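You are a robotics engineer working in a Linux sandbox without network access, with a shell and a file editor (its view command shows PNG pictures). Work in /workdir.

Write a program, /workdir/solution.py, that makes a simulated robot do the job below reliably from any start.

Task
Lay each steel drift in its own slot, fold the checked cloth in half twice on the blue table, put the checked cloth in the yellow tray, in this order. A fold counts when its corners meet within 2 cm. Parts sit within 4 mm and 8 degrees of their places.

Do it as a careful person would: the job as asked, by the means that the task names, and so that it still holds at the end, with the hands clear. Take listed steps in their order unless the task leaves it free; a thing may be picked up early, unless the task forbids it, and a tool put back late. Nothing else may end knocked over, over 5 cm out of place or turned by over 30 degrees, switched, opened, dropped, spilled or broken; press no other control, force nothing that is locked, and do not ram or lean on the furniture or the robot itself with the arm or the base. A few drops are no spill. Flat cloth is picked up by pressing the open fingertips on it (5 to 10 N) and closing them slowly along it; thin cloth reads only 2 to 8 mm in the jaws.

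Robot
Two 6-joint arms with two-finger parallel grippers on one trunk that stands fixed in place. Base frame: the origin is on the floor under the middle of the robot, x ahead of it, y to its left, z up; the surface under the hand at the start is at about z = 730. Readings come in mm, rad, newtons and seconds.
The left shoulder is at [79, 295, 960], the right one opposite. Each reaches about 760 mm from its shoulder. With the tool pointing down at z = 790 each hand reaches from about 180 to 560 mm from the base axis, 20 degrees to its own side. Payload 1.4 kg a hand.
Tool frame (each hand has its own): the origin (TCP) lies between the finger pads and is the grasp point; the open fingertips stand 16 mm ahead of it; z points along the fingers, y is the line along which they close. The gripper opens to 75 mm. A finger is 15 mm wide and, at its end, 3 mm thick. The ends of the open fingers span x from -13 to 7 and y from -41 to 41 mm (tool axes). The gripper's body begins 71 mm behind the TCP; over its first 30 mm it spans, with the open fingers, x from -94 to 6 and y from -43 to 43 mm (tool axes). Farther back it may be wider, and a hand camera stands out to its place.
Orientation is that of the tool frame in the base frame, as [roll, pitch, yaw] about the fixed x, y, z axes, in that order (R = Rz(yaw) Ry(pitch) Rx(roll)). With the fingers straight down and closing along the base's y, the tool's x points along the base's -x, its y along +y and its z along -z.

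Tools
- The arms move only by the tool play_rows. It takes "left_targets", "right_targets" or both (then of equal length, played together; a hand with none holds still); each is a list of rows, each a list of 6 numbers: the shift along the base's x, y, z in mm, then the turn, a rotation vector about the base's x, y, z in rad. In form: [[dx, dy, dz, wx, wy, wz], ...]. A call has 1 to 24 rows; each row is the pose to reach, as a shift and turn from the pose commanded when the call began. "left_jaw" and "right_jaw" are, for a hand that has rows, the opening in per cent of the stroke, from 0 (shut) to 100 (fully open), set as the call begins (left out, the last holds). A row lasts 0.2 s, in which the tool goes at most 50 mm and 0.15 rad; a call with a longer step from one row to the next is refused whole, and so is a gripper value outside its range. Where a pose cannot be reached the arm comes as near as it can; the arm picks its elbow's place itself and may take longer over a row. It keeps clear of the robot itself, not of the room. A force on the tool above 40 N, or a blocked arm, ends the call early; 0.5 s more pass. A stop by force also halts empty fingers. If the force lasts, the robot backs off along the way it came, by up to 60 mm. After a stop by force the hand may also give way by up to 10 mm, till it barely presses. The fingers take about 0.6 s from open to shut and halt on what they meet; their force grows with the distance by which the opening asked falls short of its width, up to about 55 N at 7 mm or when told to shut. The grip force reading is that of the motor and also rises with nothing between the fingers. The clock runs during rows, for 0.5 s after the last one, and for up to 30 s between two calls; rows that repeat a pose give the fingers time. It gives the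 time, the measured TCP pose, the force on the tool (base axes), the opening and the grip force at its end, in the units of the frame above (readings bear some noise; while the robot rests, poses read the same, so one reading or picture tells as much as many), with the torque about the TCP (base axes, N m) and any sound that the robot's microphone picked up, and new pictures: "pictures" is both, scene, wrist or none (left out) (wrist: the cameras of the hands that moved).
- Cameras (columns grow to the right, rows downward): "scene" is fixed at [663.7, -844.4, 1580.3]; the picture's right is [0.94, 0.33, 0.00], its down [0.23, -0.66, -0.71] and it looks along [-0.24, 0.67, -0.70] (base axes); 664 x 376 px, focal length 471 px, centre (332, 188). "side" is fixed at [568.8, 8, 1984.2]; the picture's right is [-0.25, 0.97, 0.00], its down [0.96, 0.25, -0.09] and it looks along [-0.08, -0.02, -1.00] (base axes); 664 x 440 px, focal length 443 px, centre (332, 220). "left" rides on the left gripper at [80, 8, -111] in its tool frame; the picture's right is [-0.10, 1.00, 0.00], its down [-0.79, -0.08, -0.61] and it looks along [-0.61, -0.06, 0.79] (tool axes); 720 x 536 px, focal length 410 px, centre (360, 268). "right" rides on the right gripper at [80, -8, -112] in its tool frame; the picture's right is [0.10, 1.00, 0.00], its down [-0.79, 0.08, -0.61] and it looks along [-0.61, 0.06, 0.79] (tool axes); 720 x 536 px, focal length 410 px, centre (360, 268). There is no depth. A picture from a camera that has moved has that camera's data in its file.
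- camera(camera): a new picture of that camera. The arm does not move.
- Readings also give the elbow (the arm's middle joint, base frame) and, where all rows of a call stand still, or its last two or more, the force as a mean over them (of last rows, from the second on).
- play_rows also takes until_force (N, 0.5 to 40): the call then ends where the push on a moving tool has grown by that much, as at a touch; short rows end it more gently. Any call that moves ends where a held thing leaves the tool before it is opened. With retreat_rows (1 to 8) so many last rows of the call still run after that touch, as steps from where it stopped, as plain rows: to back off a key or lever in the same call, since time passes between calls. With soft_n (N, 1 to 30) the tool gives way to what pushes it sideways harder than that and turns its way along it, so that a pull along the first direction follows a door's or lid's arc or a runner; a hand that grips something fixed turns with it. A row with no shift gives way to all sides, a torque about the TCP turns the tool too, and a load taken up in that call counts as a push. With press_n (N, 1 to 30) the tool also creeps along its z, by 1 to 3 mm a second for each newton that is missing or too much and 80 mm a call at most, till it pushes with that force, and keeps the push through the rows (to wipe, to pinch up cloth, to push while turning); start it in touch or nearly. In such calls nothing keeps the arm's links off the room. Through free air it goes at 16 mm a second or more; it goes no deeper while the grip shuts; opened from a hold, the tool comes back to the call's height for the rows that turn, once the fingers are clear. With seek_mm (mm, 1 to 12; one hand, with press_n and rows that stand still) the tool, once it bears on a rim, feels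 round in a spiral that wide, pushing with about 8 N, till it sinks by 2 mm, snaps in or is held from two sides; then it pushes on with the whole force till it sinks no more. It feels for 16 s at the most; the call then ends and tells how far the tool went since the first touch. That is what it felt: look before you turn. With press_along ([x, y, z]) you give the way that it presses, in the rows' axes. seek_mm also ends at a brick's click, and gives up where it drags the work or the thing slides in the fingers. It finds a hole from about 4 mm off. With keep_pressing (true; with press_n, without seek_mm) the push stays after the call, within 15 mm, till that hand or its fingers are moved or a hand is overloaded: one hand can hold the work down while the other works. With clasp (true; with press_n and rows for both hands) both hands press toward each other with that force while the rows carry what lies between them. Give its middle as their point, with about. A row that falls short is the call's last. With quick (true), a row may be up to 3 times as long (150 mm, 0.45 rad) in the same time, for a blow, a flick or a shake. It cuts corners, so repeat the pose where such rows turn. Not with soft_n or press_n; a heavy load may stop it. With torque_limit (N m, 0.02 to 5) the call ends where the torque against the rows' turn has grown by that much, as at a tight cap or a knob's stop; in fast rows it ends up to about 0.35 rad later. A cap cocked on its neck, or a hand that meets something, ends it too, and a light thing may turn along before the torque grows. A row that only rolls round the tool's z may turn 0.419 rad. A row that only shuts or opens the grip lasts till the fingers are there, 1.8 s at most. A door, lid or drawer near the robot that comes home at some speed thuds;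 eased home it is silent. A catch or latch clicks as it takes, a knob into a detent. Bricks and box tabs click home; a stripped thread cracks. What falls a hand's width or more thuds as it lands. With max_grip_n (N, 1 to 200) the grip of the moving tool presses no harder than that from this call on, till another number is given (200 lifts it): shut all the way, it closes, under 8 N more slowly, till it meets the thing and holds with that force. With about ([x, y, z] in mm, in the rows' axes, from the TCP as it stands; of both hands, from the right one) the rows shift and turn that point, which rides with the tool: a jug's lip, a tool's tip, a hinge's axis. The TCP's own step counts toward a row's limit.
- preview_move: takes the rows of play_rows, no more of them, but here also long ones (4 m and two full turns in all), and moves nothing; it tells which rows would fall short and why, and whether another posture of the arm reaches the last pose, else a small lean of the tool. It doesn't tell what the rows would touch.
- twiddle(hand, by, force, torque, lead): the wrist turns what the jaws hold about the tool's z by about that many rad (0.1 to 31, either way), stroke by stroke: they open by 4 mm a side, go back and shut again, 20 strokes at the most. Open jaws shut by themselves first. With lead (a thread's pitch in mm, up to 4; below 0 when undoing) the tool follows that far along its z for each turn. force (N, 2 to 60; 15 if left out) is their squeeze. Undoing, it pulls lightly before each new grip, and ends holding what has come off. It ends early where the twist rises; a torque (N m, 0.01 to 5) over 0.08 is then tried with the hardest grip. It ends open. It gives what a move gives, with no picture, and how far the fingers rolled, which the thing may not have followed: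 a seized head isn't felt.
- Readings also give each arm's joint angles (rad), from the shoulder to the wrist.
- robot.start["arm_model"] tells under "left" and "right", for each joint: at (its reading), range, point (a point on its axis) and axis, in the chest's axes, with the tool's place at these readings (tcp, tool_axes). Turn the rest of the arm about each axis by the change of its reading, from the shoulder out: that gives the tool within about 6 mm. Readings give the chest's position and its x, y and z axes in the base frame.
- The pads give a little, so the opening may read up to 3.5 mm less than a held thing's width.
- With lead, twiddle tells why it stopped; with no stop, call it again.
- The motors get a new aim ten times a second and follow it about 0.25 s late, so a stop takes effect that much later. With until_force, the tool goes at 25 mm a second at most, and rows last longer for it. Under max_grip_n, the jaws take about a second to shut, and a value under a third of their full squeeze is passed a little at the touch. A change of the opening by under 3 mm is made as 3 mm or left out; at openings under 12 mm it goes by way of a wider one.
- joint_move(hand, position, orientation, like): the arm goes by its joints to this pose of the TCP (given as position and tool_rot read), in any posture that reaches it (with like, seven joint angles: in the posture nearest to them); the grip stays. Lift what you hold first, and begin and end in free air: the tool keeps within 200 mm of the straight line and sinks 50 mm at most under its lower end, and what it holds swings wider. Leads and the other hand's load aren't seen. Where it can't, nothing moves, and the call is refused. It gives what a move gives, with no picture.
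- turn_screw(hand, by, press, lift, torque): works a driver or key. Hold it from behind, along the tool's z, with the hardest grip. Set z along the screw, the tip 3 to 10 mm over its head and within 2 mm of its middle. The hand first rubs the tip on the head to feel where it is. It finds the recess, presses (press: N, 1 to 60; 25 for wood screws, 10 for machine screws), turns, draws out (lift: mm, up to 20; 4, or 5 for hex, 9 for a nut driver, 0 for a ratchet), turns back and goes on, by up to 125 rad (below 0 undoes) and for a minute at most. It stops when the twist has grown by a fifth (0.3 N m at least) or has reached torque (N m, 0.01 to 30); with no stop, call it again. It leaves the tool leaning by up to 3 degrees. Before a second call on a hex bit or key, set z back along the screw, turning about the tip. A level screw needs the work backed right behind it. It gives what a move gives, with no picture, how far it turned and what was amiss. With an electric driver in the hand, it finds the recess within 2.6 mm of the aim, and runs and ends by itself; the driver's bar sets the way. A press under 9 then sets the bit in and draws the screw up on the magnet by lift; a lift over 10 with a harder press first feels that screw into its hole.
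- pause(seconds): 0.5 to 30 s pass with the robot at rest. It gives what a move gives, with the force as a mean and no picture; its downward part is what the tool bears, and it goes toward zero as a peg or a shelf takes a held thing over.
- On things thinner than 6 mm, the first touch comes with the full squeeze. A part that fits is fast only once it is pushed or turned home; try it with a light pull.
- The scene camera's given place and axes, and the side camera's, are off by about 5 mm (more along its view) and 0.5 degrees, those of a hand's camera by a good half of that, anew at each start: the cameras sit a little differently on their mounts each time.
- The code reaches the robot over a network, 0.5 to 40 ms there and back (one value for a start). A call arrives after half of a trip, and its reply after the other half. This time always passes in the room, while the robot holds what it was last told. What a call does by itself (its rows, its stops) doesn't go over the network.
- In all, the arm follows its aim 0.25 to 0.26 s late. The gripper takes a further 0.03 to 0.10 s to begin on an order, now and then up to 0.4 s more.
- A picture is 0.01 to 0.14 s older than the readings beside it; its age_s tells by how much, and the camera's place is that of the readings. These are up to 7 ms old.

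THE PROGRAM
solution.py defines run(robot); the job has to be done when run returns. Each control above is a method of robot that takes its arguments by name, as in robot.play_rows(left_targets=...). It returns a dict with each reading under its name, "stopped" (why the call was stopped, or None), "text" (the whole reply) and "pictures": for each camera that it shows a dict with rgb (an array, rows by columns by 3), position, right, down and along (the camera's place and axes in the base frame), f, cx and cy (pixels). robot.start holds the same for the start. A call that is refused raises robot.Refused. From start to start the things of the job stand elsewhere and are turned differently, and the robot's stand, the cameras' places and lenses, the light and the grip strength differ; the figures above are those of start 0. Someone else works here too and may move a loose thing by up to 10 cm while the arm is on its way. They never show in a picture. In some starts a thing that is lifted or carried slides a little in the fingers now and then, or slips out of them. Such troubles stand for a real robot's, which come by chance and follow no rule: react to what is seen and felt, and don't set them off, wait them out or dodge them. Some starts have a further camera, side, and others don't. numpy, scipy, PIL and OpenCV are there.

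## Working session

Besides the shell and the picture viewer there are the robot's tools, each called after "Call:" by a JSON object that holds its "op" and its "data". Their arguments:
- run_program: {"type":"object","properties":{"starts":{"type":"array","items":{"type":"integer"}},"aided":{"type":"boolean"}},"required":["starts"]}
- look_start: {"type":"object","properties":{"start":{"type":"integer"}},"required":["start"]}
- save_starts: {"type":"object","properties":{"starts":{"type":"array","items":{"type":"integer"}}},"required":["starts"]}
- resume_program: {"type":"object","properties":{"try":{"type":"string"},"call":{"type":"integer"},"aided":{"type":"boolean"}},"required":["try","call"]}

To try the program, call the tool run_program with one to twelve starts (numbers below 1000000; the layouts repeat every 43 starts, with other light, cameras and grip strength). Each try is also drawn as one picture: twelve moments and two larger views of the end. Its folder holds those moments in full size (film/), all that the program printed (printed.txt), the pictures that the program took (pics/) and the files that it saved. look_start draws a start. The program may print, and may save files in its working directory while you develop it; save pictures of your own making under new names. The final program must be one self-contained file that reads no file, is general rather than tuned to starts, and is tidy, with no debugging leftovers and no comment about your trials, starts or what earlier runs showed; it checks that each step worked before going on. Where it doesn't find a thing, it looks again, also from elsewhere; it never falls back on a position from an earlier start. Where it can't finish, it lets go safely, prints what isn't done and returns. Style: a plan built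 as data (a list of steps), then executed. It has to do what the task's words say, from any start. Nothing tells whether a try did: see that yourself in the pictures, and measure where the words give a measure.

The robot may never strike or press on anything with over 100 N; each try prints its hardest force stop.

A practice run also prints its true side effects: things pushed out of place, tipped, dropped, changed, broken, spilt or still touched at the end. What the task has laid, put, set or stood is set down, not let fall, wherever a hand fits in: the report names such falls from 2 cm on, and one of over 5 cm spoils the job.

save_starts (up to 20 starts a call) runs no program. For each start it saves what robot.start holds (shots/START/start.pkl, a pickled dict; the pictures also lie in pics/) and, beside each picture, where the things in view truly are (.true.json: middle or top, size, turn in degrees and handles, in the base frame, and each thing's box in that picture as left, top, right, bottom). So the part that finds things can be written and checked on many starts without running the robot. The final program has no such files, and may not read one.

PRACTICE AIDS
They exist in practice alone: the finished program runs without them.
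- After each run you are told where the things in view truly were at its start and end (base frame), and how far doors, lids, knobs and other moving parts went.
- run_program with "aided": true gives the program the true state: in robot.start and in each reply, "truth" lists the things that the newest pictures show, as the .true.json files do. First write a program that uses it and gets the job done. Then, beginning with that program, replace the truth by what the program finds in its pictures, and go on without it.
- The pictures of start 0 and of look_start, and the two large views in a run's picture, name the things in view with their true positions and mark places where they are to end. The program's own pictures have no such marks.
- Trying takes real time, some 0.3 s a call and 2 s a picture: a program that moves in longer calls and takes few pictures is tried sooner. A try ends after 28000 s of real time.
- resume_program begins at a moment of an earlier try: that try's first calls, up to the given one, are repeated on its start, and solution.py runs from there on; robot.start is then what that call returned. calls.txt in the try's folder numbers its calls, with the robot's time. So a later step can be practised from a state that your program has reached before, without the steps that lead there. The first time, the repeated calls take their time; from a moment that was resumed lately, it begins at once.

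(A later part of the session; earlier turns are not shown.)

View /workdir/dev/m1.png

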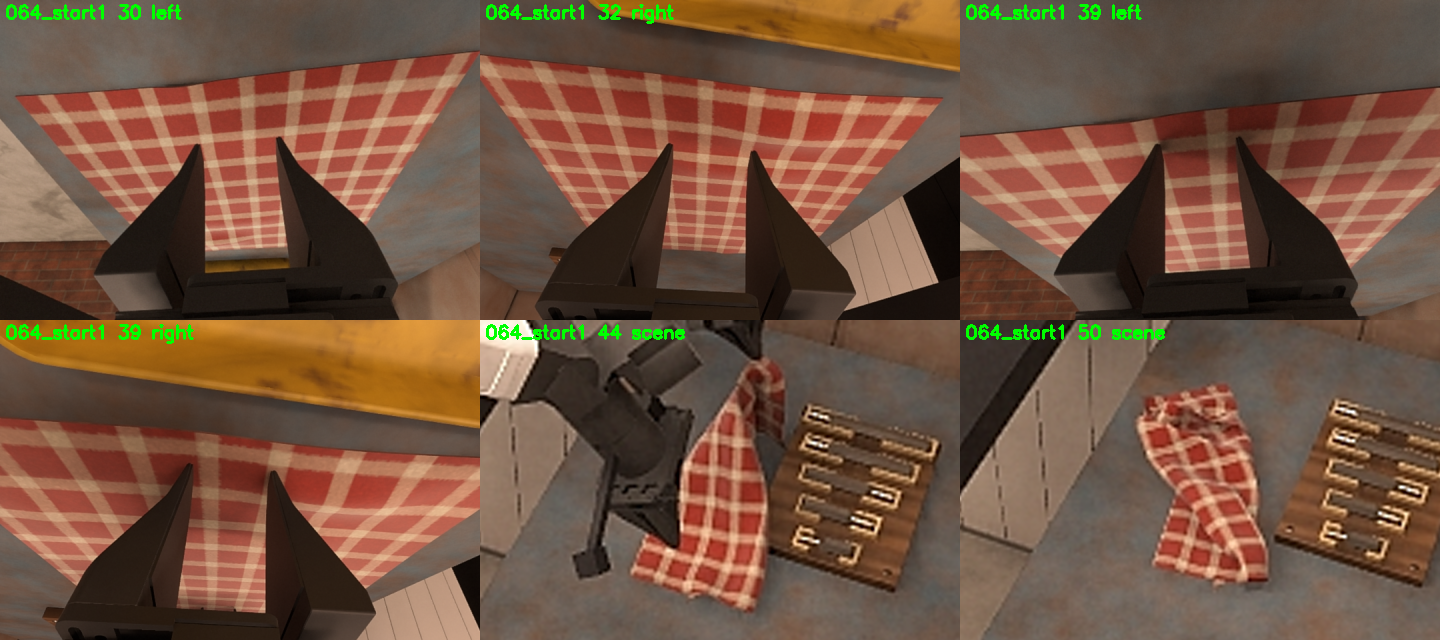

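```bash
cd /workdir; wc -l src/*.py dev/rec.py; cat src/10_geom.py src/20_table.py
```

```text
  230 src/10_geom.py
  124 src/20_table.py
  348 src/30_arm.py
   37 src/40_survey.py
  180 src/50_board.py
  311 src/55_drifts.py
   97 src/60_cloth.py
  236 src/65_fold.py
   96 dev/rec.py
 1659 total
import copy
import itertools
import re
from collections import namedtuple

import cv2
import numpy as np
from scipy.ndimage import gaussian_filter1d
from scipy.optimize import least_squares
from scipy.spatial.transform import Rotation

TABLE = 730.0
UP = np.array([0.0, 0.0, 1.0])


class Trouble(Exception):
    """A step cannot be finished."""


# ---------------------------------------------------------------- geometry

def rot(vector):
    return cv2.Rodrigues(np.asarray(vector, float))[0]


def rotvec(matrix):
    return Rotation.from_matrix(matrix).as_rotvec()


def norm(v):
    return np.linalg.norm(v, axis=-1)


def unit(v):
    return np.asarray(v, float) / (norm(v)[..., None] + 1e-12)


def heading(v):
    return np.arctan2(v[1], v[0])


def toward(angle):
    return np.array([np.cos(angle), np.sin(angle)])


def wrap(angle, period=2 * np.pi):
    return (angle + period / 2) % period - period / 2


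def at(xy, z):
    return np.array([xy[0], xy[1], z], float)


class Pose:
    """A frame: origin p and axes in the columns of R."""

    def __init__(self, p, R):
        self.p, self.R = np.array(p, float), np.array(R, float)

    def __call__(self, points):
        return np.asarray(points, float) @ self.R.T + self.p

    def __mul__(self, other):
        return Pose(self(other.p), self.R @ other.R)

    def inv(self):
        return Pose(-self.R.T @ self.p, self.R.T)

    def moved(self, step):
        """Shifted by step[:3] and turned by step[3:], both in the outer axes."""
        return Pose(self.p + step[:3], rot(step[3:]) @ self.R)

    def shifted(self, shift):
        return Pose(self.p + shift, self.R)

    def step_to(self, other):
        return np.r_[other.p - self.p, rotvec(other.R @ self.R.T)]

    @property
    def yaw(self):
        return heading(self.R[:, 0])


def flat_pose(p, yaw):
    return Pose(p, rot(UP * yaw))


# ---------------------------------------------------------------- pictures

def blur(image, sigma):
    return cv2.GaussianBlur(image, (0, 0), sigma)


def masked_blur(image, weight, sigma):
    return blur(image * weight, sigma) / (blur(weight, sigma) + 1e-4)


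def disk(radius):
    return cv2.getStructuringElement(cv2.MORPH_ELLIPSE, (2 * radius + 1,) * 2)


def sample(image, uv, border=cv2.BORDER_CONSTANT):
    uv = np.asarray(uv, np.float32)
    out = cv2.remap(image, uv.reshape(len(uv), -1, 2), None, cv2.INTER_LINEAR, borderMode=border)
    return out.reshape(uv.shape[:-1] + image.shape[2:])


def fill(mask, uv, value=1):
    """Paint the convex hull of image points."""
    hull = cv2.convexHull(np.clip(uv * 8, -3e4, 3e4).astype(np.int32).reshape(-1, 2))
    cv2.fillConvexPoly(mask, hull, value, shift=3)
    return mask


class View:
    """A picture with its pinhole camera."""

    def __init__(self, picture):
        u, _, vt = np.linalg.svd(np.array([picture[k] for k in ("right", "down", "along")], float).T)
        self.pose = Pose(picture["position"], u @ vt)
        self.f = picture["f"]
        self.centre = np.array([picture["cx"], picture["cy"]]) - 0.5
        self.rgb = np.asarray(picture["rgb"])[..., :3]
        self.log = np.log(blur(self.rgb.astype(np.float32), 0.7) + 8)
        self.hidden = self.blank()

    def blank(self):
        return np.zeros(self.rgb.shape[:2], np.uint8)

    def seen_from(self, pose):
        view = copy.copy(self)
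        view.pose = pose
        return view

    def project(self, points):
        q = (np.asarray(points, float) - self.pose.p) @ self.pose.R
        return self.f * q[..., :2] / np.maximum(q[..., 2:], 5.0) + self.centre

    def hit(self, uv, z):
        """Where the rays through these pixels meet the level plane at height z."""
        uv = np.asarray(uv, float)
        ray = np.concatenate([(uv - self.centre) / self.f, np.ones(uv.shape[:-1] + (1,))], -1) @ self.pose.R.T
        return self.pose.p + ray * (z - self.pose.p[2]) / np.minimum(ray[..., 2:], -1e-3)

    def shows(self, points, hidden=None):
        free = (self.hidden if hidden is None else hidden) == 0
        return sample(free.astype(np.float32), self.project(points)) > 0.99


# ---------------------------------------------------------------- fitting models to edges

def pieces(a, b, length):
    """The line from a to b, cut into pieces of about this length."""
    t = np.linspace(0, 1, max(1, round(norm(np.subtract(b, a)) / length)) + 1)[:, None]
    points = np.asarray(a) * (1 - t) + np.asarray(b) * t
    return np.stack([points[:-1], points[1:]], 1)


def normals(segments):
    along = unit(segments[:, 1] - segments[:, 0])
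    return np.c_[-along[:, 1], along[:, 0]]


def edge_strength(view, segments, polarity, reach):
    """Contrast (0 to 1) across each segment, at half-pixel offsets along its normal."""
    offsets = np.arange(-2 * reach - 2, 2 * reach + 3) / 2
    t = np.linspace(0.1, 0.9, 7)[None, :, None]
    line = segments[:, None, 0] * (1 - t) + segments[:, None, 1] * t
    uv = line[:, :, None] + offsets[None, None, :, None] * normals(segments)[:, None, None]
    profile = sample(view.log, uv, cv2.BORDER_REPLICATE).mean(1)
    slope = profile[:, 4:] - profile[:, :-4]
    contrast = np.sqrt((slope ** 2).mean(2))
    contrast[slope.mean(2) * polarity[:, None] < 0] = 0
    return contrast / (contrast + 0.08)


def fit_edges(view, outline, place, sigma, rounds=3, search=1.0):
    """Fit a model's edges to a picture.

    outline(x) gives the visible edge pieces and their polarity, place(x, pieces) their pixels;
    x starts at zero with standard deviations sigma. Returns x, its covariance, and the pieces
    with the contrast found on each.
    """
    rng = np.random.default_rng(0)
    sigma = np.asarray(sigma, float)
    x = np.zeros(len(sigma))
    for turn in range(rounds + 1):
        edges, polarity = outline(x * sigma)
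        if len(edges) < 4:
            return x * sigma, np.diag(sigma ** 2), edges, np.zeros(len(edges))
        segments = place(x * sigma, edges)
        n = normals(segments)
        jac = np.stack([((place((x + 0.01 * e) * sigma, edges) - segments).mean(1) * n).sum(1) / 0.01
                        for e in np.eye(len(x))], 1)
        spread = search * 0.35 ** turn if turn < rounds else 0.0
        width = spread * np.median(norm(jac))
        reach = int(np.clip(3 * spread * np.percentile(norm(jac), 90), 4, 60))
        strength = edge_strength(view, segments, polarity, reach)
        weight = np.clip(norm(segments[:, 1] - segments[:, 0]) / 14, 0, 1.5)
        rows = np.arange(len(edges))

        def index(offset):
            return np.clip(np.rint(2 * (offset + reach)).astype(int), 0, 4 * reach)

        step, cloud = np.zeros(len(x)), np.eye(len(x)) * spread ** 2
        for k in range(9 if width > 0.5 else 0):
            soft = gaussian_filter1d(strength ** 2, max(1.0, 0.5 * width * 0.7 ** k), axis=1)
            trials = step + rng.standard_normal((500 if k else 3000, len(x))) @ np.linalg.cholesky(cloud).T
            trials[0] = step
            score = soft[rows, index(trials @ jac.T)] @ weight - 0.1 * ((x + trials) ** 2).sum(1)
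            best = trials[np.argsort(-score)[:25]]
            step = best[0]
            cloud = 1.3 * (best - step).T @ (best - step) / 25 + 1e-9 * np.eye(len(x))
        offsets = np.arange(-2 * reach, 2 * reach + 1) / 2
        for window in (1.5, 1.2, 1.0, 1.0):
            near = np.exp(-0.5 * ((offsets - (jac @ step)[:, None]) / window) ** 2)
            contrast = 0.08 * strength / (1 - strength)
            peak = np.clip((contrast * near).argmax(1), 1, 4 * reach - 1)
            for _ in range(2):
                peak = np.clip(peak + np.sign(contrast[rows, peak + 1] - contrast[rows, peak - 1]).astype(int)
                               * (contrast[rows, peak] < np.maximum(contrast[rows, peak + 1], contrast[rows, peak - 1])),
                               1, 4 * reach - 1)
            a, b, c = (contrast[rows, peak + i] for i in (-1, 0, 1))
            target = offsets[peak] + 0.5 * np.clip((c - a) / (2 * np.maximum(2 * b - a - c, 1e-6)), -1, 1)
            trust = 8 * weight * strength[rows, peak] ** 2 / (1 + ((target - jac @ step) / window) ** 2) ** 2
            information = jac.T @ (jac * trust[:, None]) + np.eye(len(x))
            step = np.linalg.solve(information, jac.T @ (trust * target) - x)
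        x = x + step
    found = strength[rows, index(jac @ step)]
    return x * sigma, np.linalg.inv(information) * np.outer(sigma, sigma), edges, found


# ---------------------------------------------------------------- the table top as a reference

CELL = 2.0
PLAN_VIEW = np.dstack(np.meshgrid(np.arange(120, 980, CELL), np.arange(-700, 700, CELL), TABLE,
                                  indexing="ij")).astype(np.float32)
TABLE_SIZE = np.array([580.0, 1000.0])


def cell_of(points):
    """Column and row in the plan view."""
    return ((np.asarray(points)[..., :2] - PLAN_VIEW[0, 0, :2]) / CELL)[..., ::-1]


def point_of(cells):
    return np.asarray(cells, float)[..., ::-1] * CELL + PLAN_VIEW[0, 0, :2]


def warmth(log):
    """Red against blue: shows the table's stains and ignores shadows."""
    return log[..., 0] - log[..., 2]


def smooth_part(view, scale):
    """Pixels away from sharp edges, and so from the things on the table."""
    light = blur(view.log.mean(2), scale)
    slope = np.hypot(cv2.Sobel(light, cv2.CV_32F, 1, 0), cv2.Sobel(light, cv2.CV_32F, 0, 1)) / 8
    sharp = cv2.morphologyEx((slope > 0.035).astype(np.uint8), cv2.MORPH_CLOSE, disk(round(5 * scale)))
    return ((cv2.dilate(sharp, disk(round(2 * scale))) | view.hidden) == 0).astype(np.float32)


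def shift_of_stains(slope, ray):
    """How the tint seen along each ray answers to a shift and turn of the camera."""
    slope = np.c_[slope, -(slope * ray[:, :2]).sum(1) / ray[:, 2]]
    return np.c_[slope, np.cross(ray, slope)]


Fix = namedtuple("Fix", "pose covariance agreement scene_tilt")


class Table:
    """The table top as the scene camera shows it. Hand cameras are located against its stains."""

    def __init__(self, scene):
        self.eye = scene.pose
        tint = sample(warmth(scene.log), scene.project(PLAN_VIEW))
        xs, ys = PLAN_VIEW[:, 0, 0], PLAN_VIEW[0, :, 1]
        far = self.wall(xs, np.median(tint[:, abs(ys) < 300], 1), 740)
        self.far_corner = np.array([far, self.wall(ys, np.median(tint[abs(xs - far + 80) < 60], 0), 380)])
        self.near_corner = self.far_corner - TABLE_SIZE
        self.top = self.holds(PLAN_VIEW, 12)
        self.tint = np.median(tint[self.top & (PLAN_VIEW[..., 1] > -250)])
        self.sum, self.weight = np.zeros_like(tint), np.zeros_like(tint)
        self.add(scene)

    @staticmethod
    def wall(places, tint, beyond):
        rise = gaussian_filter1d(tint, 2, order=1)
        return places[np.argmax(rise * (places > beyond))]

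    def holds(self, points, margin=0.0):
        xy = np.asarray(points)[..., :2]
        return ((xy > self.near_corner + margin) & (xy < self.far_corner - margin)).all(-1)

    def add(self, scene):
        """Take in the bare table that this picture shows."""
        uv = scene.project(PLAN_VIEW)
        tint, light = sample(warmth(scene.log), uv), sample(scene.log.mean(2), uv)
        other = (blur(tint, 1.5) > self.tint + 0.3) | (light < np.median(light[self.top]) - 0.6)
        other = cv2.morphologyEx(other.astype(np.uint8), cv2.MORPH_OPEN, disk(2))
        other = cv2.dilate(cv2.morphologyEx(other, cv2.MORPH_CLOSE, disk(8)), disk(4))
        bare = self.top & (other == 0) & (sample(smooth_part(scene, 0.6), uv) > 0.9)
        _, labels, stats, _ = cv2.connectedComponentsWithStats(bare.astype(np.uint8))
        bare &= stats[labels, cv2.CC_STAT_AREA] > 400
        self.sum += tint * bare
        self.weight += bare

    def locate(self, view, sigma):
        """The camera pose at which the picture agrees with the table, or None."""
        tint, usable = blur(warmth(view.log), 1.2), smooth_part(view, 1.4)
        seen = np.argwhere(sample(usable, view.project(PLAN_VIEW[::8, ::8])) * self.weight[::8, ::8]) * 8
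        if len(seen) < 30:
            return None
        low, high = np.maximum(seen.min(0) - 24, 0), seen.max(0) + 24
        box = np.s_[low[0]:high[0], low[1]:high[1]]
        points, known = PLAN_VIEW[box], self.weight[box] > 0
        stains = self.sum[box] / np.maximum(self.weight[box], 1)
        prior = np.diag(1 / np.asarray(sigma, float) ** 2)
        x = np.zeros(6)
        for scale in [8] * 5 * int(sigma[0] > 8) + [4, 4, 4, 2, 2, 1, 1, 1]:
            pose = view.pose.moved(x)
            uv = view.seen_from(pose).project(points)
            ray = points - pose.p.astype(np.float32)
            both = (known & (sample(usable, uv) > 0.9) & (-ray[..., 2] > 0.35 * norm(ray))).astype(np.float32)

            def shrink(image):
                return cv2.resize(image, None, fx=1 / scale, fy=1 / scale, interpolation=cv2.INTER_AREA)

            weight = shrink(both)
            use = weight > 0.5
            if use.sum() < 25:
                return None
            a, b = (shrink(image * both) / (weight + 1e-6) for image in (sample(tint, uv), stains))
            fine_a, fine_b = masked_blur(a, weight, 1.2), masked_blur(b, weight, 1.2)
            a, b = fine_a - masked_blur(a, weight, 6), fine_b - masked_blur(b, weight, 6)
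            gain = np.median(abs(b[use])) / (np.median(abs(a[use])) + 1e-9)
            error = a * gain - b
            local = masked_blur(error ** 2, weight, 2.5)[use]
            noise = np.median(local) + 1e-9
            fit = 1 / (1 + (local / noise / 2) ** 2)
            slope = np.stack(np.gradient((fine_a * gain + fine_b) / 2, CELL * scale), -1)[use]
            ray = shrink(ray)[use]
            jac = shift_of_stains(slope, ray)
            trust = fit / noise / 25
            information = jac.T @ (jac * trust[:, None]) + prior
            x = x + np.linalg.solve(information, jac.T @ (error[use] * trust) - prior @ x)
        a, b = a[use], b[use]
        agreement = (fit * a * b).sum() / np.sqrt((fit * a * a).sum() * (fit * b * b).sum() + 1e-18)
        covariance = np.linalg.inv(information)
        tilt = -shift_of_stains(slope, ray + pose.p - self.eye.p)[:, 3:5]
        tilt = np.c_[tilt, error[use]]
        tilt -= jac @ np.linalg.solve(information - 0.99 * prior, jac.T @ (tilt * trust[:, None]))
        return Fix(view.pose.moved(x), covariance, agreement, tilt[:, :2].T @ (tilt * trust[:, None]))
```

```bash
cd /workdir; cat src/30_arm.py
```

```text
# ---------------------------------------------------------------- the arms

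STROKE = 75.0
TIP = np.array([0.0, 0.0, 16.0])
FINGER = np.array([[-49.3, 1.89, -34.87], [-5.2, -0.4, 15.4], [5.42, 0.43, 15.76], [6.21, 2.39, 15.83],
                   [6.49, 7.14, -11.96], [7.23, 23.52, -52.97], [4.9, 23.6, -61.3]])
HAND = np.array([[x, y, z] for y in (-1, 1) for x, y, z in (
    (0, 42 * y, 16), (5, 55 * y, -58), (-94, 46 * y, -71), (-94, 46 * y, -110), (100, 32 * y, -100),
    (100, 32 * y, -135), (-85, 38 * y, -200), (-5, 38 * y, -200))])
JOINTS = [0, 1, 3, 4, 5, 6]
JOINT_PLAY = np.array([0.003, 0.011, 0.006, 0.004, 0.004, 0.004])
JOINT_STIFFNESS = np.array([75.0, 75.0, 75.0, 15.0, 15.0, 15.0]) * 1000


def hand_pose(p, yaw=0.0, tilt=0.0):
    """Fingers down, closing across the heading yaw, their tips swung along it by tilt."""
    return Pose(p, rot(UP * yaw) @ rot([0, -tilt, 0]) @ np.diag([-1.0, 1.0, -1.0]))


def tips_at(p, yaw=0.0, tilt=0.0):
    pose = hand_pose(p, yaw, tilt)
    return pose.shifted(-pose.R @ TIP)


def finger(side, opening):
    return (FINGER + [0, opening / 2, 0]) * [1, side, 1]


def cross_matrix(v):
    return np.array([[0, -v[2], v[1]], [v[2], 0, -v[0]], [-v[1], v[0], 0]])


class Arm:
    """One arm. Its poses are true ones, in the table's frame: the readings are corrected
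    by a model of the joints' errors that is learnt from the hand camera's pictures."""

    def __init__(self, name, start):
        self.name, self.side = name, 1 if name == "left" else -1
        model = start["arm_model"][name]
        chest = Pose(start["chest position"], np.array(start["chest axes"]).T)
        self.rest, self.limits = np.array(model["at"])[JOINTS], np.array(model["range"])[JOINTS].T
        self.points, self.axes = chest(model["point"])[JOINTS], unit(np.array(model["axis"])[JOINTS] @ chest.R.T)
        u, _, vt = np.linalg.svd(np.array(model["tool_axes"]).T)
        self.tool = chest * Pose(model["tcp"], u @ vt)
        self.fixes, self.finger_fits, self.load = [], [], 0.0
        self.learn()
        self.take(start)
        self.aim = self.read
        self.drawn_mount = self.mount = self.read.inv() * View(start["pictures"][name]).pose

    def take(self, reply):
        self.read = Pose(reply[self.name + "_position"],
                         Rotation.from_euler("xyz", reply[self.name + "_tool_rot"]).as_matrix())
        self.q = self.solve(self.read, np.array(reply[self.name + "_joint angles"])[JOINTS])[0]
        self.opening = reply[self.name + "_gripper_width"]
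        self.force = np.array(reply[self.name + "_ft_force"])

    def forward(self, q):
        """The tool's pose as it would be read, and its Jacobian."""
        link, points, axes = Pose(np.zeros(3), np.eye(3)), [], []
        for point, axis, angle in zip(self.points, self.axes, q - self.rest):
            points.append(link(point))
            axes.append(link.R @ axis)
            turn = rot(axis * angle)
            link = link * Pose(point - turn @ point, turn)
        tool = link * self.tool
        return tool, np.vstack([np.cross(axes, tool.p - points).T, np.transpose(axes)])

    def solve(self, pose, q, correct=False):
        scale = np.array([1, 1, 1, 200, 200, 200])
        for _ in range(25):
            tool, jac = self.forward(q)
            miss = (tool.moved(self.error(q)) if correct else tool).step_to(pose) * scale
            if norm(miss) < 0.03:
                break
            jac = jac * scale[:, None]
            step = np.linalg.solve(jac.T @ jac + 30 * np.eye(6), jac.T @ miss)
            q = q + step * min(1, 0.5 / abs(step).max())
            q[2] = max(q[2], 0.1)
        return q, norm(miss)

    def joints_for(self, pose, bend=0.3):
        """Joint readings that truly give this pose, or None if it is out of reach."""
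        swing = heading(pose.p - self.points[0])
        twist = wrap(swing - heading(pose.R[:, 1]) + np.pi / 2)
        guess = np.array([-self.side * swing, 0.7, 1.3, 1.1, np.pi / 2, -self.side * twist])
        q, miss = self.solve(pose, guess, True)
        inside = (q > self.limits[0] + 0.05).all() and (q < self.limits[1] - 0.05).all()
        return q if miss < 1 and inside and q[2] > bend and self.clear_of_body(self.forward(q)[0]) else None

    def clear_of_body(self, read):
        """Whether camera and gripper keep off the arm's own foot and the beam that it stands on."""
        camera = [80, 8 * self.side, -111]
        x, y, z = read([camera] + [[0, across, back] for across in (-38, 38) for back in (10, -50, -110)]).T
        beam = np.hypot(np.maximum(x - 160, 0), np.maximum(abs(z - 815) - 20, 0))
        foot = np.hypot(x - self.points[0][0], y - self.points[0][1]) - 65 + np.maximum(z - 1000, 0)
        return min(beam.min(), foot.min()) > 34

    def bend(self, q, force):
        """How much farther the soft joints must be told to go for the tool to push with this force."""
        return self.forward(q)[1][:3].T @ (force + UP * self.load) / JOINT_STIFFNESS

    def error_terms(self, q):
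        """Unit causes of error: those that hold everywhere, and those near this posture only."""
        tool, jac = self.forward(q)
        frame = np.eye(6)
        frame[:3, 3:] = -cross_matrix(tool.p - [500, 0, TABLE])
        growth = np.r_[tool.p - [500, 0, TABLE], 0, 0, 0][:, None]
        return np.hstack([0.04 * jac, 0.04 * jac * jac[2] / 500, frame * [12, 12, 3, 0.006, 0.006, 0.012],
                          0.01 * growth, np.kron(np.diag([2, 0.006]), tool.R)]), 0.003 * jac

    @staticmethod
    def nearness(a, b):
        return np.exp(-((a[:, None] - b[None]) ** 2).sum(2) / 0.6)

    def learn(self):
        """Fit the errors to the pictures so far, as a Gaussian process."""
        fixes = self.fixes[:8] + self.fixes[8:][-24:]
        self.known = np.array([q for q, _, _ in fixes]).reshape(-1, 6)
        self.wide, self.near = np.zeros((0, 25)), np.zeros((0, 6))
        errors, noise = np.zeros((len(fixes), 6)), np.zeros((6 * len(fixes),) * 2)
        for i, (q, camera, covariance) in enumerate(fixes):
            wide, near = self.error_terms(q)
            self.wide, self.near = np.vstack([self.wide, wide]), np.vstack([self.near, near])
            tool = camera * self.mount.inv()
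            errors[i] = self.forward(q)[0].step_to(tool)
            lever = np.eye(6)
            lever[:3, 3:] = -cross_matrix(tool.p - camera.p)
            noise[6 * i:6 * i + 6, 6 * i:6 * i + 6] = (4 * lever @ covariance @ lever.T
                                                       + np.diag([0.4] * 3 + [0.0015] * 3) ** 2)
        local = np.kron(self.nearness(self.known, self.known), np.ones((6, 6))) * (self.near @ self.near.T)
        self.weights = np.linalg.solve(self.wide @ self.wide.T + local + noise, errors.ravel())

    def error(self, q):
        wide, near = self.error_terms(q)
        local = np.repeat(self.nearness(q[None], self.known)[0], 6) * self.weights
        return wide @ (self.wide.T @ self.weights) + near @ (self.near.T @ local)

    @property
    def pose(self):
        return self.read.moved(self.error(self.q))

    def view(self, picture):
        """This hand's picture, with the gripper marked as hidden."""
        view = View(picture).seen_from(self.mount)
        for side in (-1, 1):
            fill(view.hidden, view.project(np.vstack([finger(side, self.opening),
                                                      [[-45, side * (self.opening / 2 + 30), -62]]])))
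        fill(view.hidden, view.project([[x, y, z] for x, z in ((7, -66), (-60, -37), (7, -100))
                                        for y in (-75, 75)]))
        view.hidden = cv2.dilate(view.hidden, disk(4))
        return view.seen_from(self.pose * self.mount)

    def find_mount(self, view):
        """Find how the camera sits on the hand, from the outline of the open fingers."""
        edges, polarity = [], []
        for side in (-1, 1):
            corners = finger(side, self.opening)
            for a, b, count in zip(corners, corners[1:], (4, 1, 1, 3, 4)):
                edges += list(pieces(a, b, norm(b - a) / count))
                polarity += [-side] * count
        edges = np.array(edges)

        def mount(x):
            return self.drawn_mount * Pose(x[:3], rot(x[3:]))

        step, _, _, found = fit_edges(view, lambda x: (edges, np.array(polarity)),
                                      lambda x, e: view.seen_from(mount(x)).project(e),
                                      [2.5, 2.5, 6] + [0.005] * 3)
        if np.percentile(found, 25) > 0.4:
            self.finger_fits.append(step)
            self.mount = mount(np.median(self.finger_fits, axis=0))


class Rig:
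    """The robot: moves its arms in true coordinates and takes located pictures."""

    def __init__(self, robot):
        self.robot = robot
        self.left, self.right = self.arms = [Arm(name, robot.start) for name in ("left", "right")]
        self.table, self.pictures = None, {}

    def play(self, paths, jaw=None, **options):
        """Play poses (as read) for each arm, leaving out any that it falls short of. Returns why it stopped, or None."""
        count = max(len(path) for path in paths.values())
        queue = [{arm: path[min(i, len(path) - 1)] for arm, path in paths.items()} for i in range(count)]
        while queue:
            steps = {arm: arm.aim.step_to(pose) for arm, pose in queue[0].items()}
            longest = max(max(norm(step[:3]) / 48, norm(step[3:]) / 0.145) for step in steps.values())
            parts = int(longest / (3 if options.get("quick") else 1)) + 1
            rows = [{arm: arm.aim.moved(step * k / parts) for arm, step in steps.items()} for k in range(1, parts)]
            bridge = len(rows)
            rows = (rows + queue)[:24]
            call = {}
            for arm in paths:
                call[arm.name + "_targets"] = [arm.aim.step_to(row[arm]).tolist() for row in rows]
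                arm.aim = rows[-1][arm]
                if jaw is not None:
                    call[arm.name + "_jaw"] = float(np.clip(100 * jaw / STROKE, 0, 100))
            reply = self.robot.play_rows(**call, **options)
            self.pictures = reply["pictures"]
            short = re.search(r"out of reach.*?row (\d+)", reply["text"])
            for arm in self.arms:
                arm.take(reply)
                if arm in paths and (reply["stopped"] or short):
                    arm.aim = arm.read
            if reply["stopped"]:
                return reply["stopped"]
            queue = queue[max((int(short[1]) if short else len(rows)) - bridge, 1):]
        return None

    def move(self, goals, pace=35.0, hold=0, force=0.0, **options):
        """Take each arm through its list of true poses, all in step, at pace mm a row, pushing with force."""
        stops = {}
        for arm, poses in goals.items():
            joints = [arm.joints_for(pose, 0.15) for pose in poses]
            if any(q is None for q in joints):
                raise Trouble(f"a pose is out of the {arm.name} arm's reach")
            stops[arm] = [arm.solve(arm.aim, arm.q)[0]]
            lag = stops[arm][0] - arm.q - arm.bend(arm.q, force)
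            for before, q in zip([arm.q] + joints, joints):
                way = np.sign(q - before)
                keep = (abs(q - before) < 0.0015) | ((abs(q - before) < 0.05) & (lag * way > JOINT_PLAY))
                lag = np.where(keep, lag, way * JOINT_PLAY)
                stops[arm].append(q + lag + arm.bend(q, force))
        paths = {arm: [] for arm in goals}
        for leg in range(len(stops[arm]) - 1):
            def between(arm, t):
                return arm.forward(stops[arm][leg] * (1 - t) + stops[arm][leg + 1] * t)[0]

            count = 1
            for arm in goals:
                poses = [between(arm, t) for t in np.linspace(0, 1, 5)]
                steps = np.array([a.step_to(b) for a, b in zip(poses, poses[1:])])
                count = max(count, 4 * norm(steps[:, :3]).max() / pace, 4 * norm(steps[:, 3:]).max() / max(0.13, pace / 380))
            for arm in goals:
                paths[arm] += [between(arm, t) for t in np.linspace(0, 1, int(np.ceil(count)) + 1)[1:]]
        return self.play({arm: path + path[-1:] * hold for arm, path in paths.items()}, **options)

    def press(self, goals, force, rows=4, **options):
        """Push at these poses with this force: a vector, or one for each arm."""
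        paths, forces = {}, force if isinstance(force, dict) else dict.fromkeys(goals, force)
        for arm, pose in goals.items():
            force = forces[arm]
            q = arm.joints_for(pose, 0.15)
            if q is None:
                raise Trouble(f"a pose is out of the {arm.name} arm's reach")
            friction = JOINT_PLAY * np.clip((arm.bend(q, force) - arm.bend(q, 0)) / 0.01, -1, 1)
            start, end = arm.solve(arm.aim, arm.q)[0], q + arm.bend(q, force) + friction
            paths[arm] = [arm.forward(start + (end - start) * t)[0] for t in np.arange(1, rows + 1) / rows]
        return self.play({arm: path + path[-1:] for arm, path in paths.items()}, **options)

    def overhang(self, pose):
        """How far the hand at this pose is too near the far wall and the left one."""
        return np.maximum(pose(HAND)[:, :2].max(0) - self.table.far_corner + [22, 18], 0)

    def reaches(self, arm, *poses, bend=0.55):
        return all(not self.overhang(pose).any() and arm.joints_for(pose, bend) is not None for pose in poses)

    def way(self, arm, start, goal):
        """Poses from start to goal that keep the fingers near the straight line and the hand off the walls."""
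        a, b = arm.solve(start, arm.q, True)[0], arm.joints_for(goal, 0.15)
        if b is None:
            raise Trouble(f"a pose is out of the {arm.name} arm's reach")
        poses = []
        for t in np.linspace(0, 1, int(max(norm(goal.p - start.p) / 60, abs(b - a).max() / 0.35)) + 2)[1:-1]:
            q = a + (b - a) * t
            swung = arm.forward(q)[0].moved(arm.error(q))
            straight = Pose(start.p + (goal.p - start.p) * t, swung.R)
            choices = [straight, Pose(at(swung.p, straight.p[2]), swung.R)]
            choices += [straight.shifted([out, 0, 0]) for out in (20, 40, 60, 90)]
            choices = [pose.shifted(-at(self.overhang(pose), 0)) for pose in choices]
            poses += [pose for pose in choices if arm.joints_for(pose, 0.2) is not None][:1]
        return poses + [goal]

    def travel(self, arm, *stops, **options):
        poses = [arm.pose]
        for stop in stops:
            poses += self.way(arm, poses[-1], stop)
        return self.move({arm: poses[1:]}, **options)

    def settle(self, goals, within=1.0, tries=3):
        """Work against the joints' friction till each arm is at its goal."""
        for _ in range(tries):
            misses = {arm: arm.pose.step_to(goal) for arm, goal in goals.items()}
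            off = {arm: [goals[arm]] for arm, miss in misses.items()
                   if norm(miss[:3]) > within or norm(miss[3:]) > 0.01 * within}
            if not off:
                return
            self.move(off, hold=1)

    def stay(self, arms, rows, **options):
        return self.play({arm: [arm.aim] * rows for arm in arms}, **options)

    def put_down(self, arm):
        """Lower whatever this hand holds till it rests, let go and rise."""
        if 1 < arm.opening < 25:
            depth = max(arm.pose(TIP)[2] - TABLE - 2, 1)
            self.play({arm: [arm.aim.shifted(-UP * down) for down in np.linspace(0, depth, int(depth / 10) + 2)[1:]]},
                      until_force=12)
            arm.load = 0.0
            self.stay([arm], 4, jaw=35)
            self.play({arm: [arm.aim.shifted(UP * rise) for rise in (15, 35, 60)]})

    def park(self, *arms):
        self.move({arm: [hand_pose([250, arm.side * 340, 930])] for arm in arms})

    def scene(self):
        view = View(self.robot.camera(camera="scene")["pictures"]["scene"])
        return view.seen_from(self.table.eye) if self.table else view

    def snap(self, arm):
        self.stay([arm], 1, pictures="wrist")
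        return arm.view(self.pictures[arm.name])

    def look(self, arm):
        """A picture of this hand's camera, located against the table where that shows."""
        view = self.snap(arm)
        if arm.opening > 70 and len(arm.finger_fits) < 5:
            arm.find_mount(view)
            view = arm.view(self.pictures[arm.name])
        return self.place(arm, arm.q, view)

    def look_at(self, arm, target, focus, yaws=(0.0, -0.5, 0.5, -1.0, 1.0)):
        """Look with the target at the point focus of the tool's frame. None if no such pose is in reach."""
        for tilts in ((0.1, 0.0, 0.2, -0.1), (0.3, -0.2, 0.4, -0.3, 0.5)):
            for yaw in yaws:
                for tilt in tilts:
                    pose = hand_pose(target, yaw, tilt)
                    pose = pose.shifted(-pose.R @ focus)
                    if self.reaches(arm, pose):
                        self.travel(arm, pose, jaw=STROKE)
                        return self.look(arm)
        return None

    def place(self, arm, q, view):
        rough = len(arm.fixes) < 3
        fix = self.table.locate(view, [30] * 3 + [0.08] * 3 if rough else [6] * 3 + [0.02] * 3)
        if rough and fix and fix.agreement < 0.9:
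            fix = self.table.locate(view.seen_from(fix.pose), [30] * 3 + [0.08] * 3)
        view.fix = fix if fix and fix.agreement > 0.82 else None
        if view.fix:
            arm.fixes.append((q, fix.pose, fix.covariance))
            arm.learn()
            view.pose = arm.forward(q)[0].moved(arm.error(q)) * arm.mount
        return view
```

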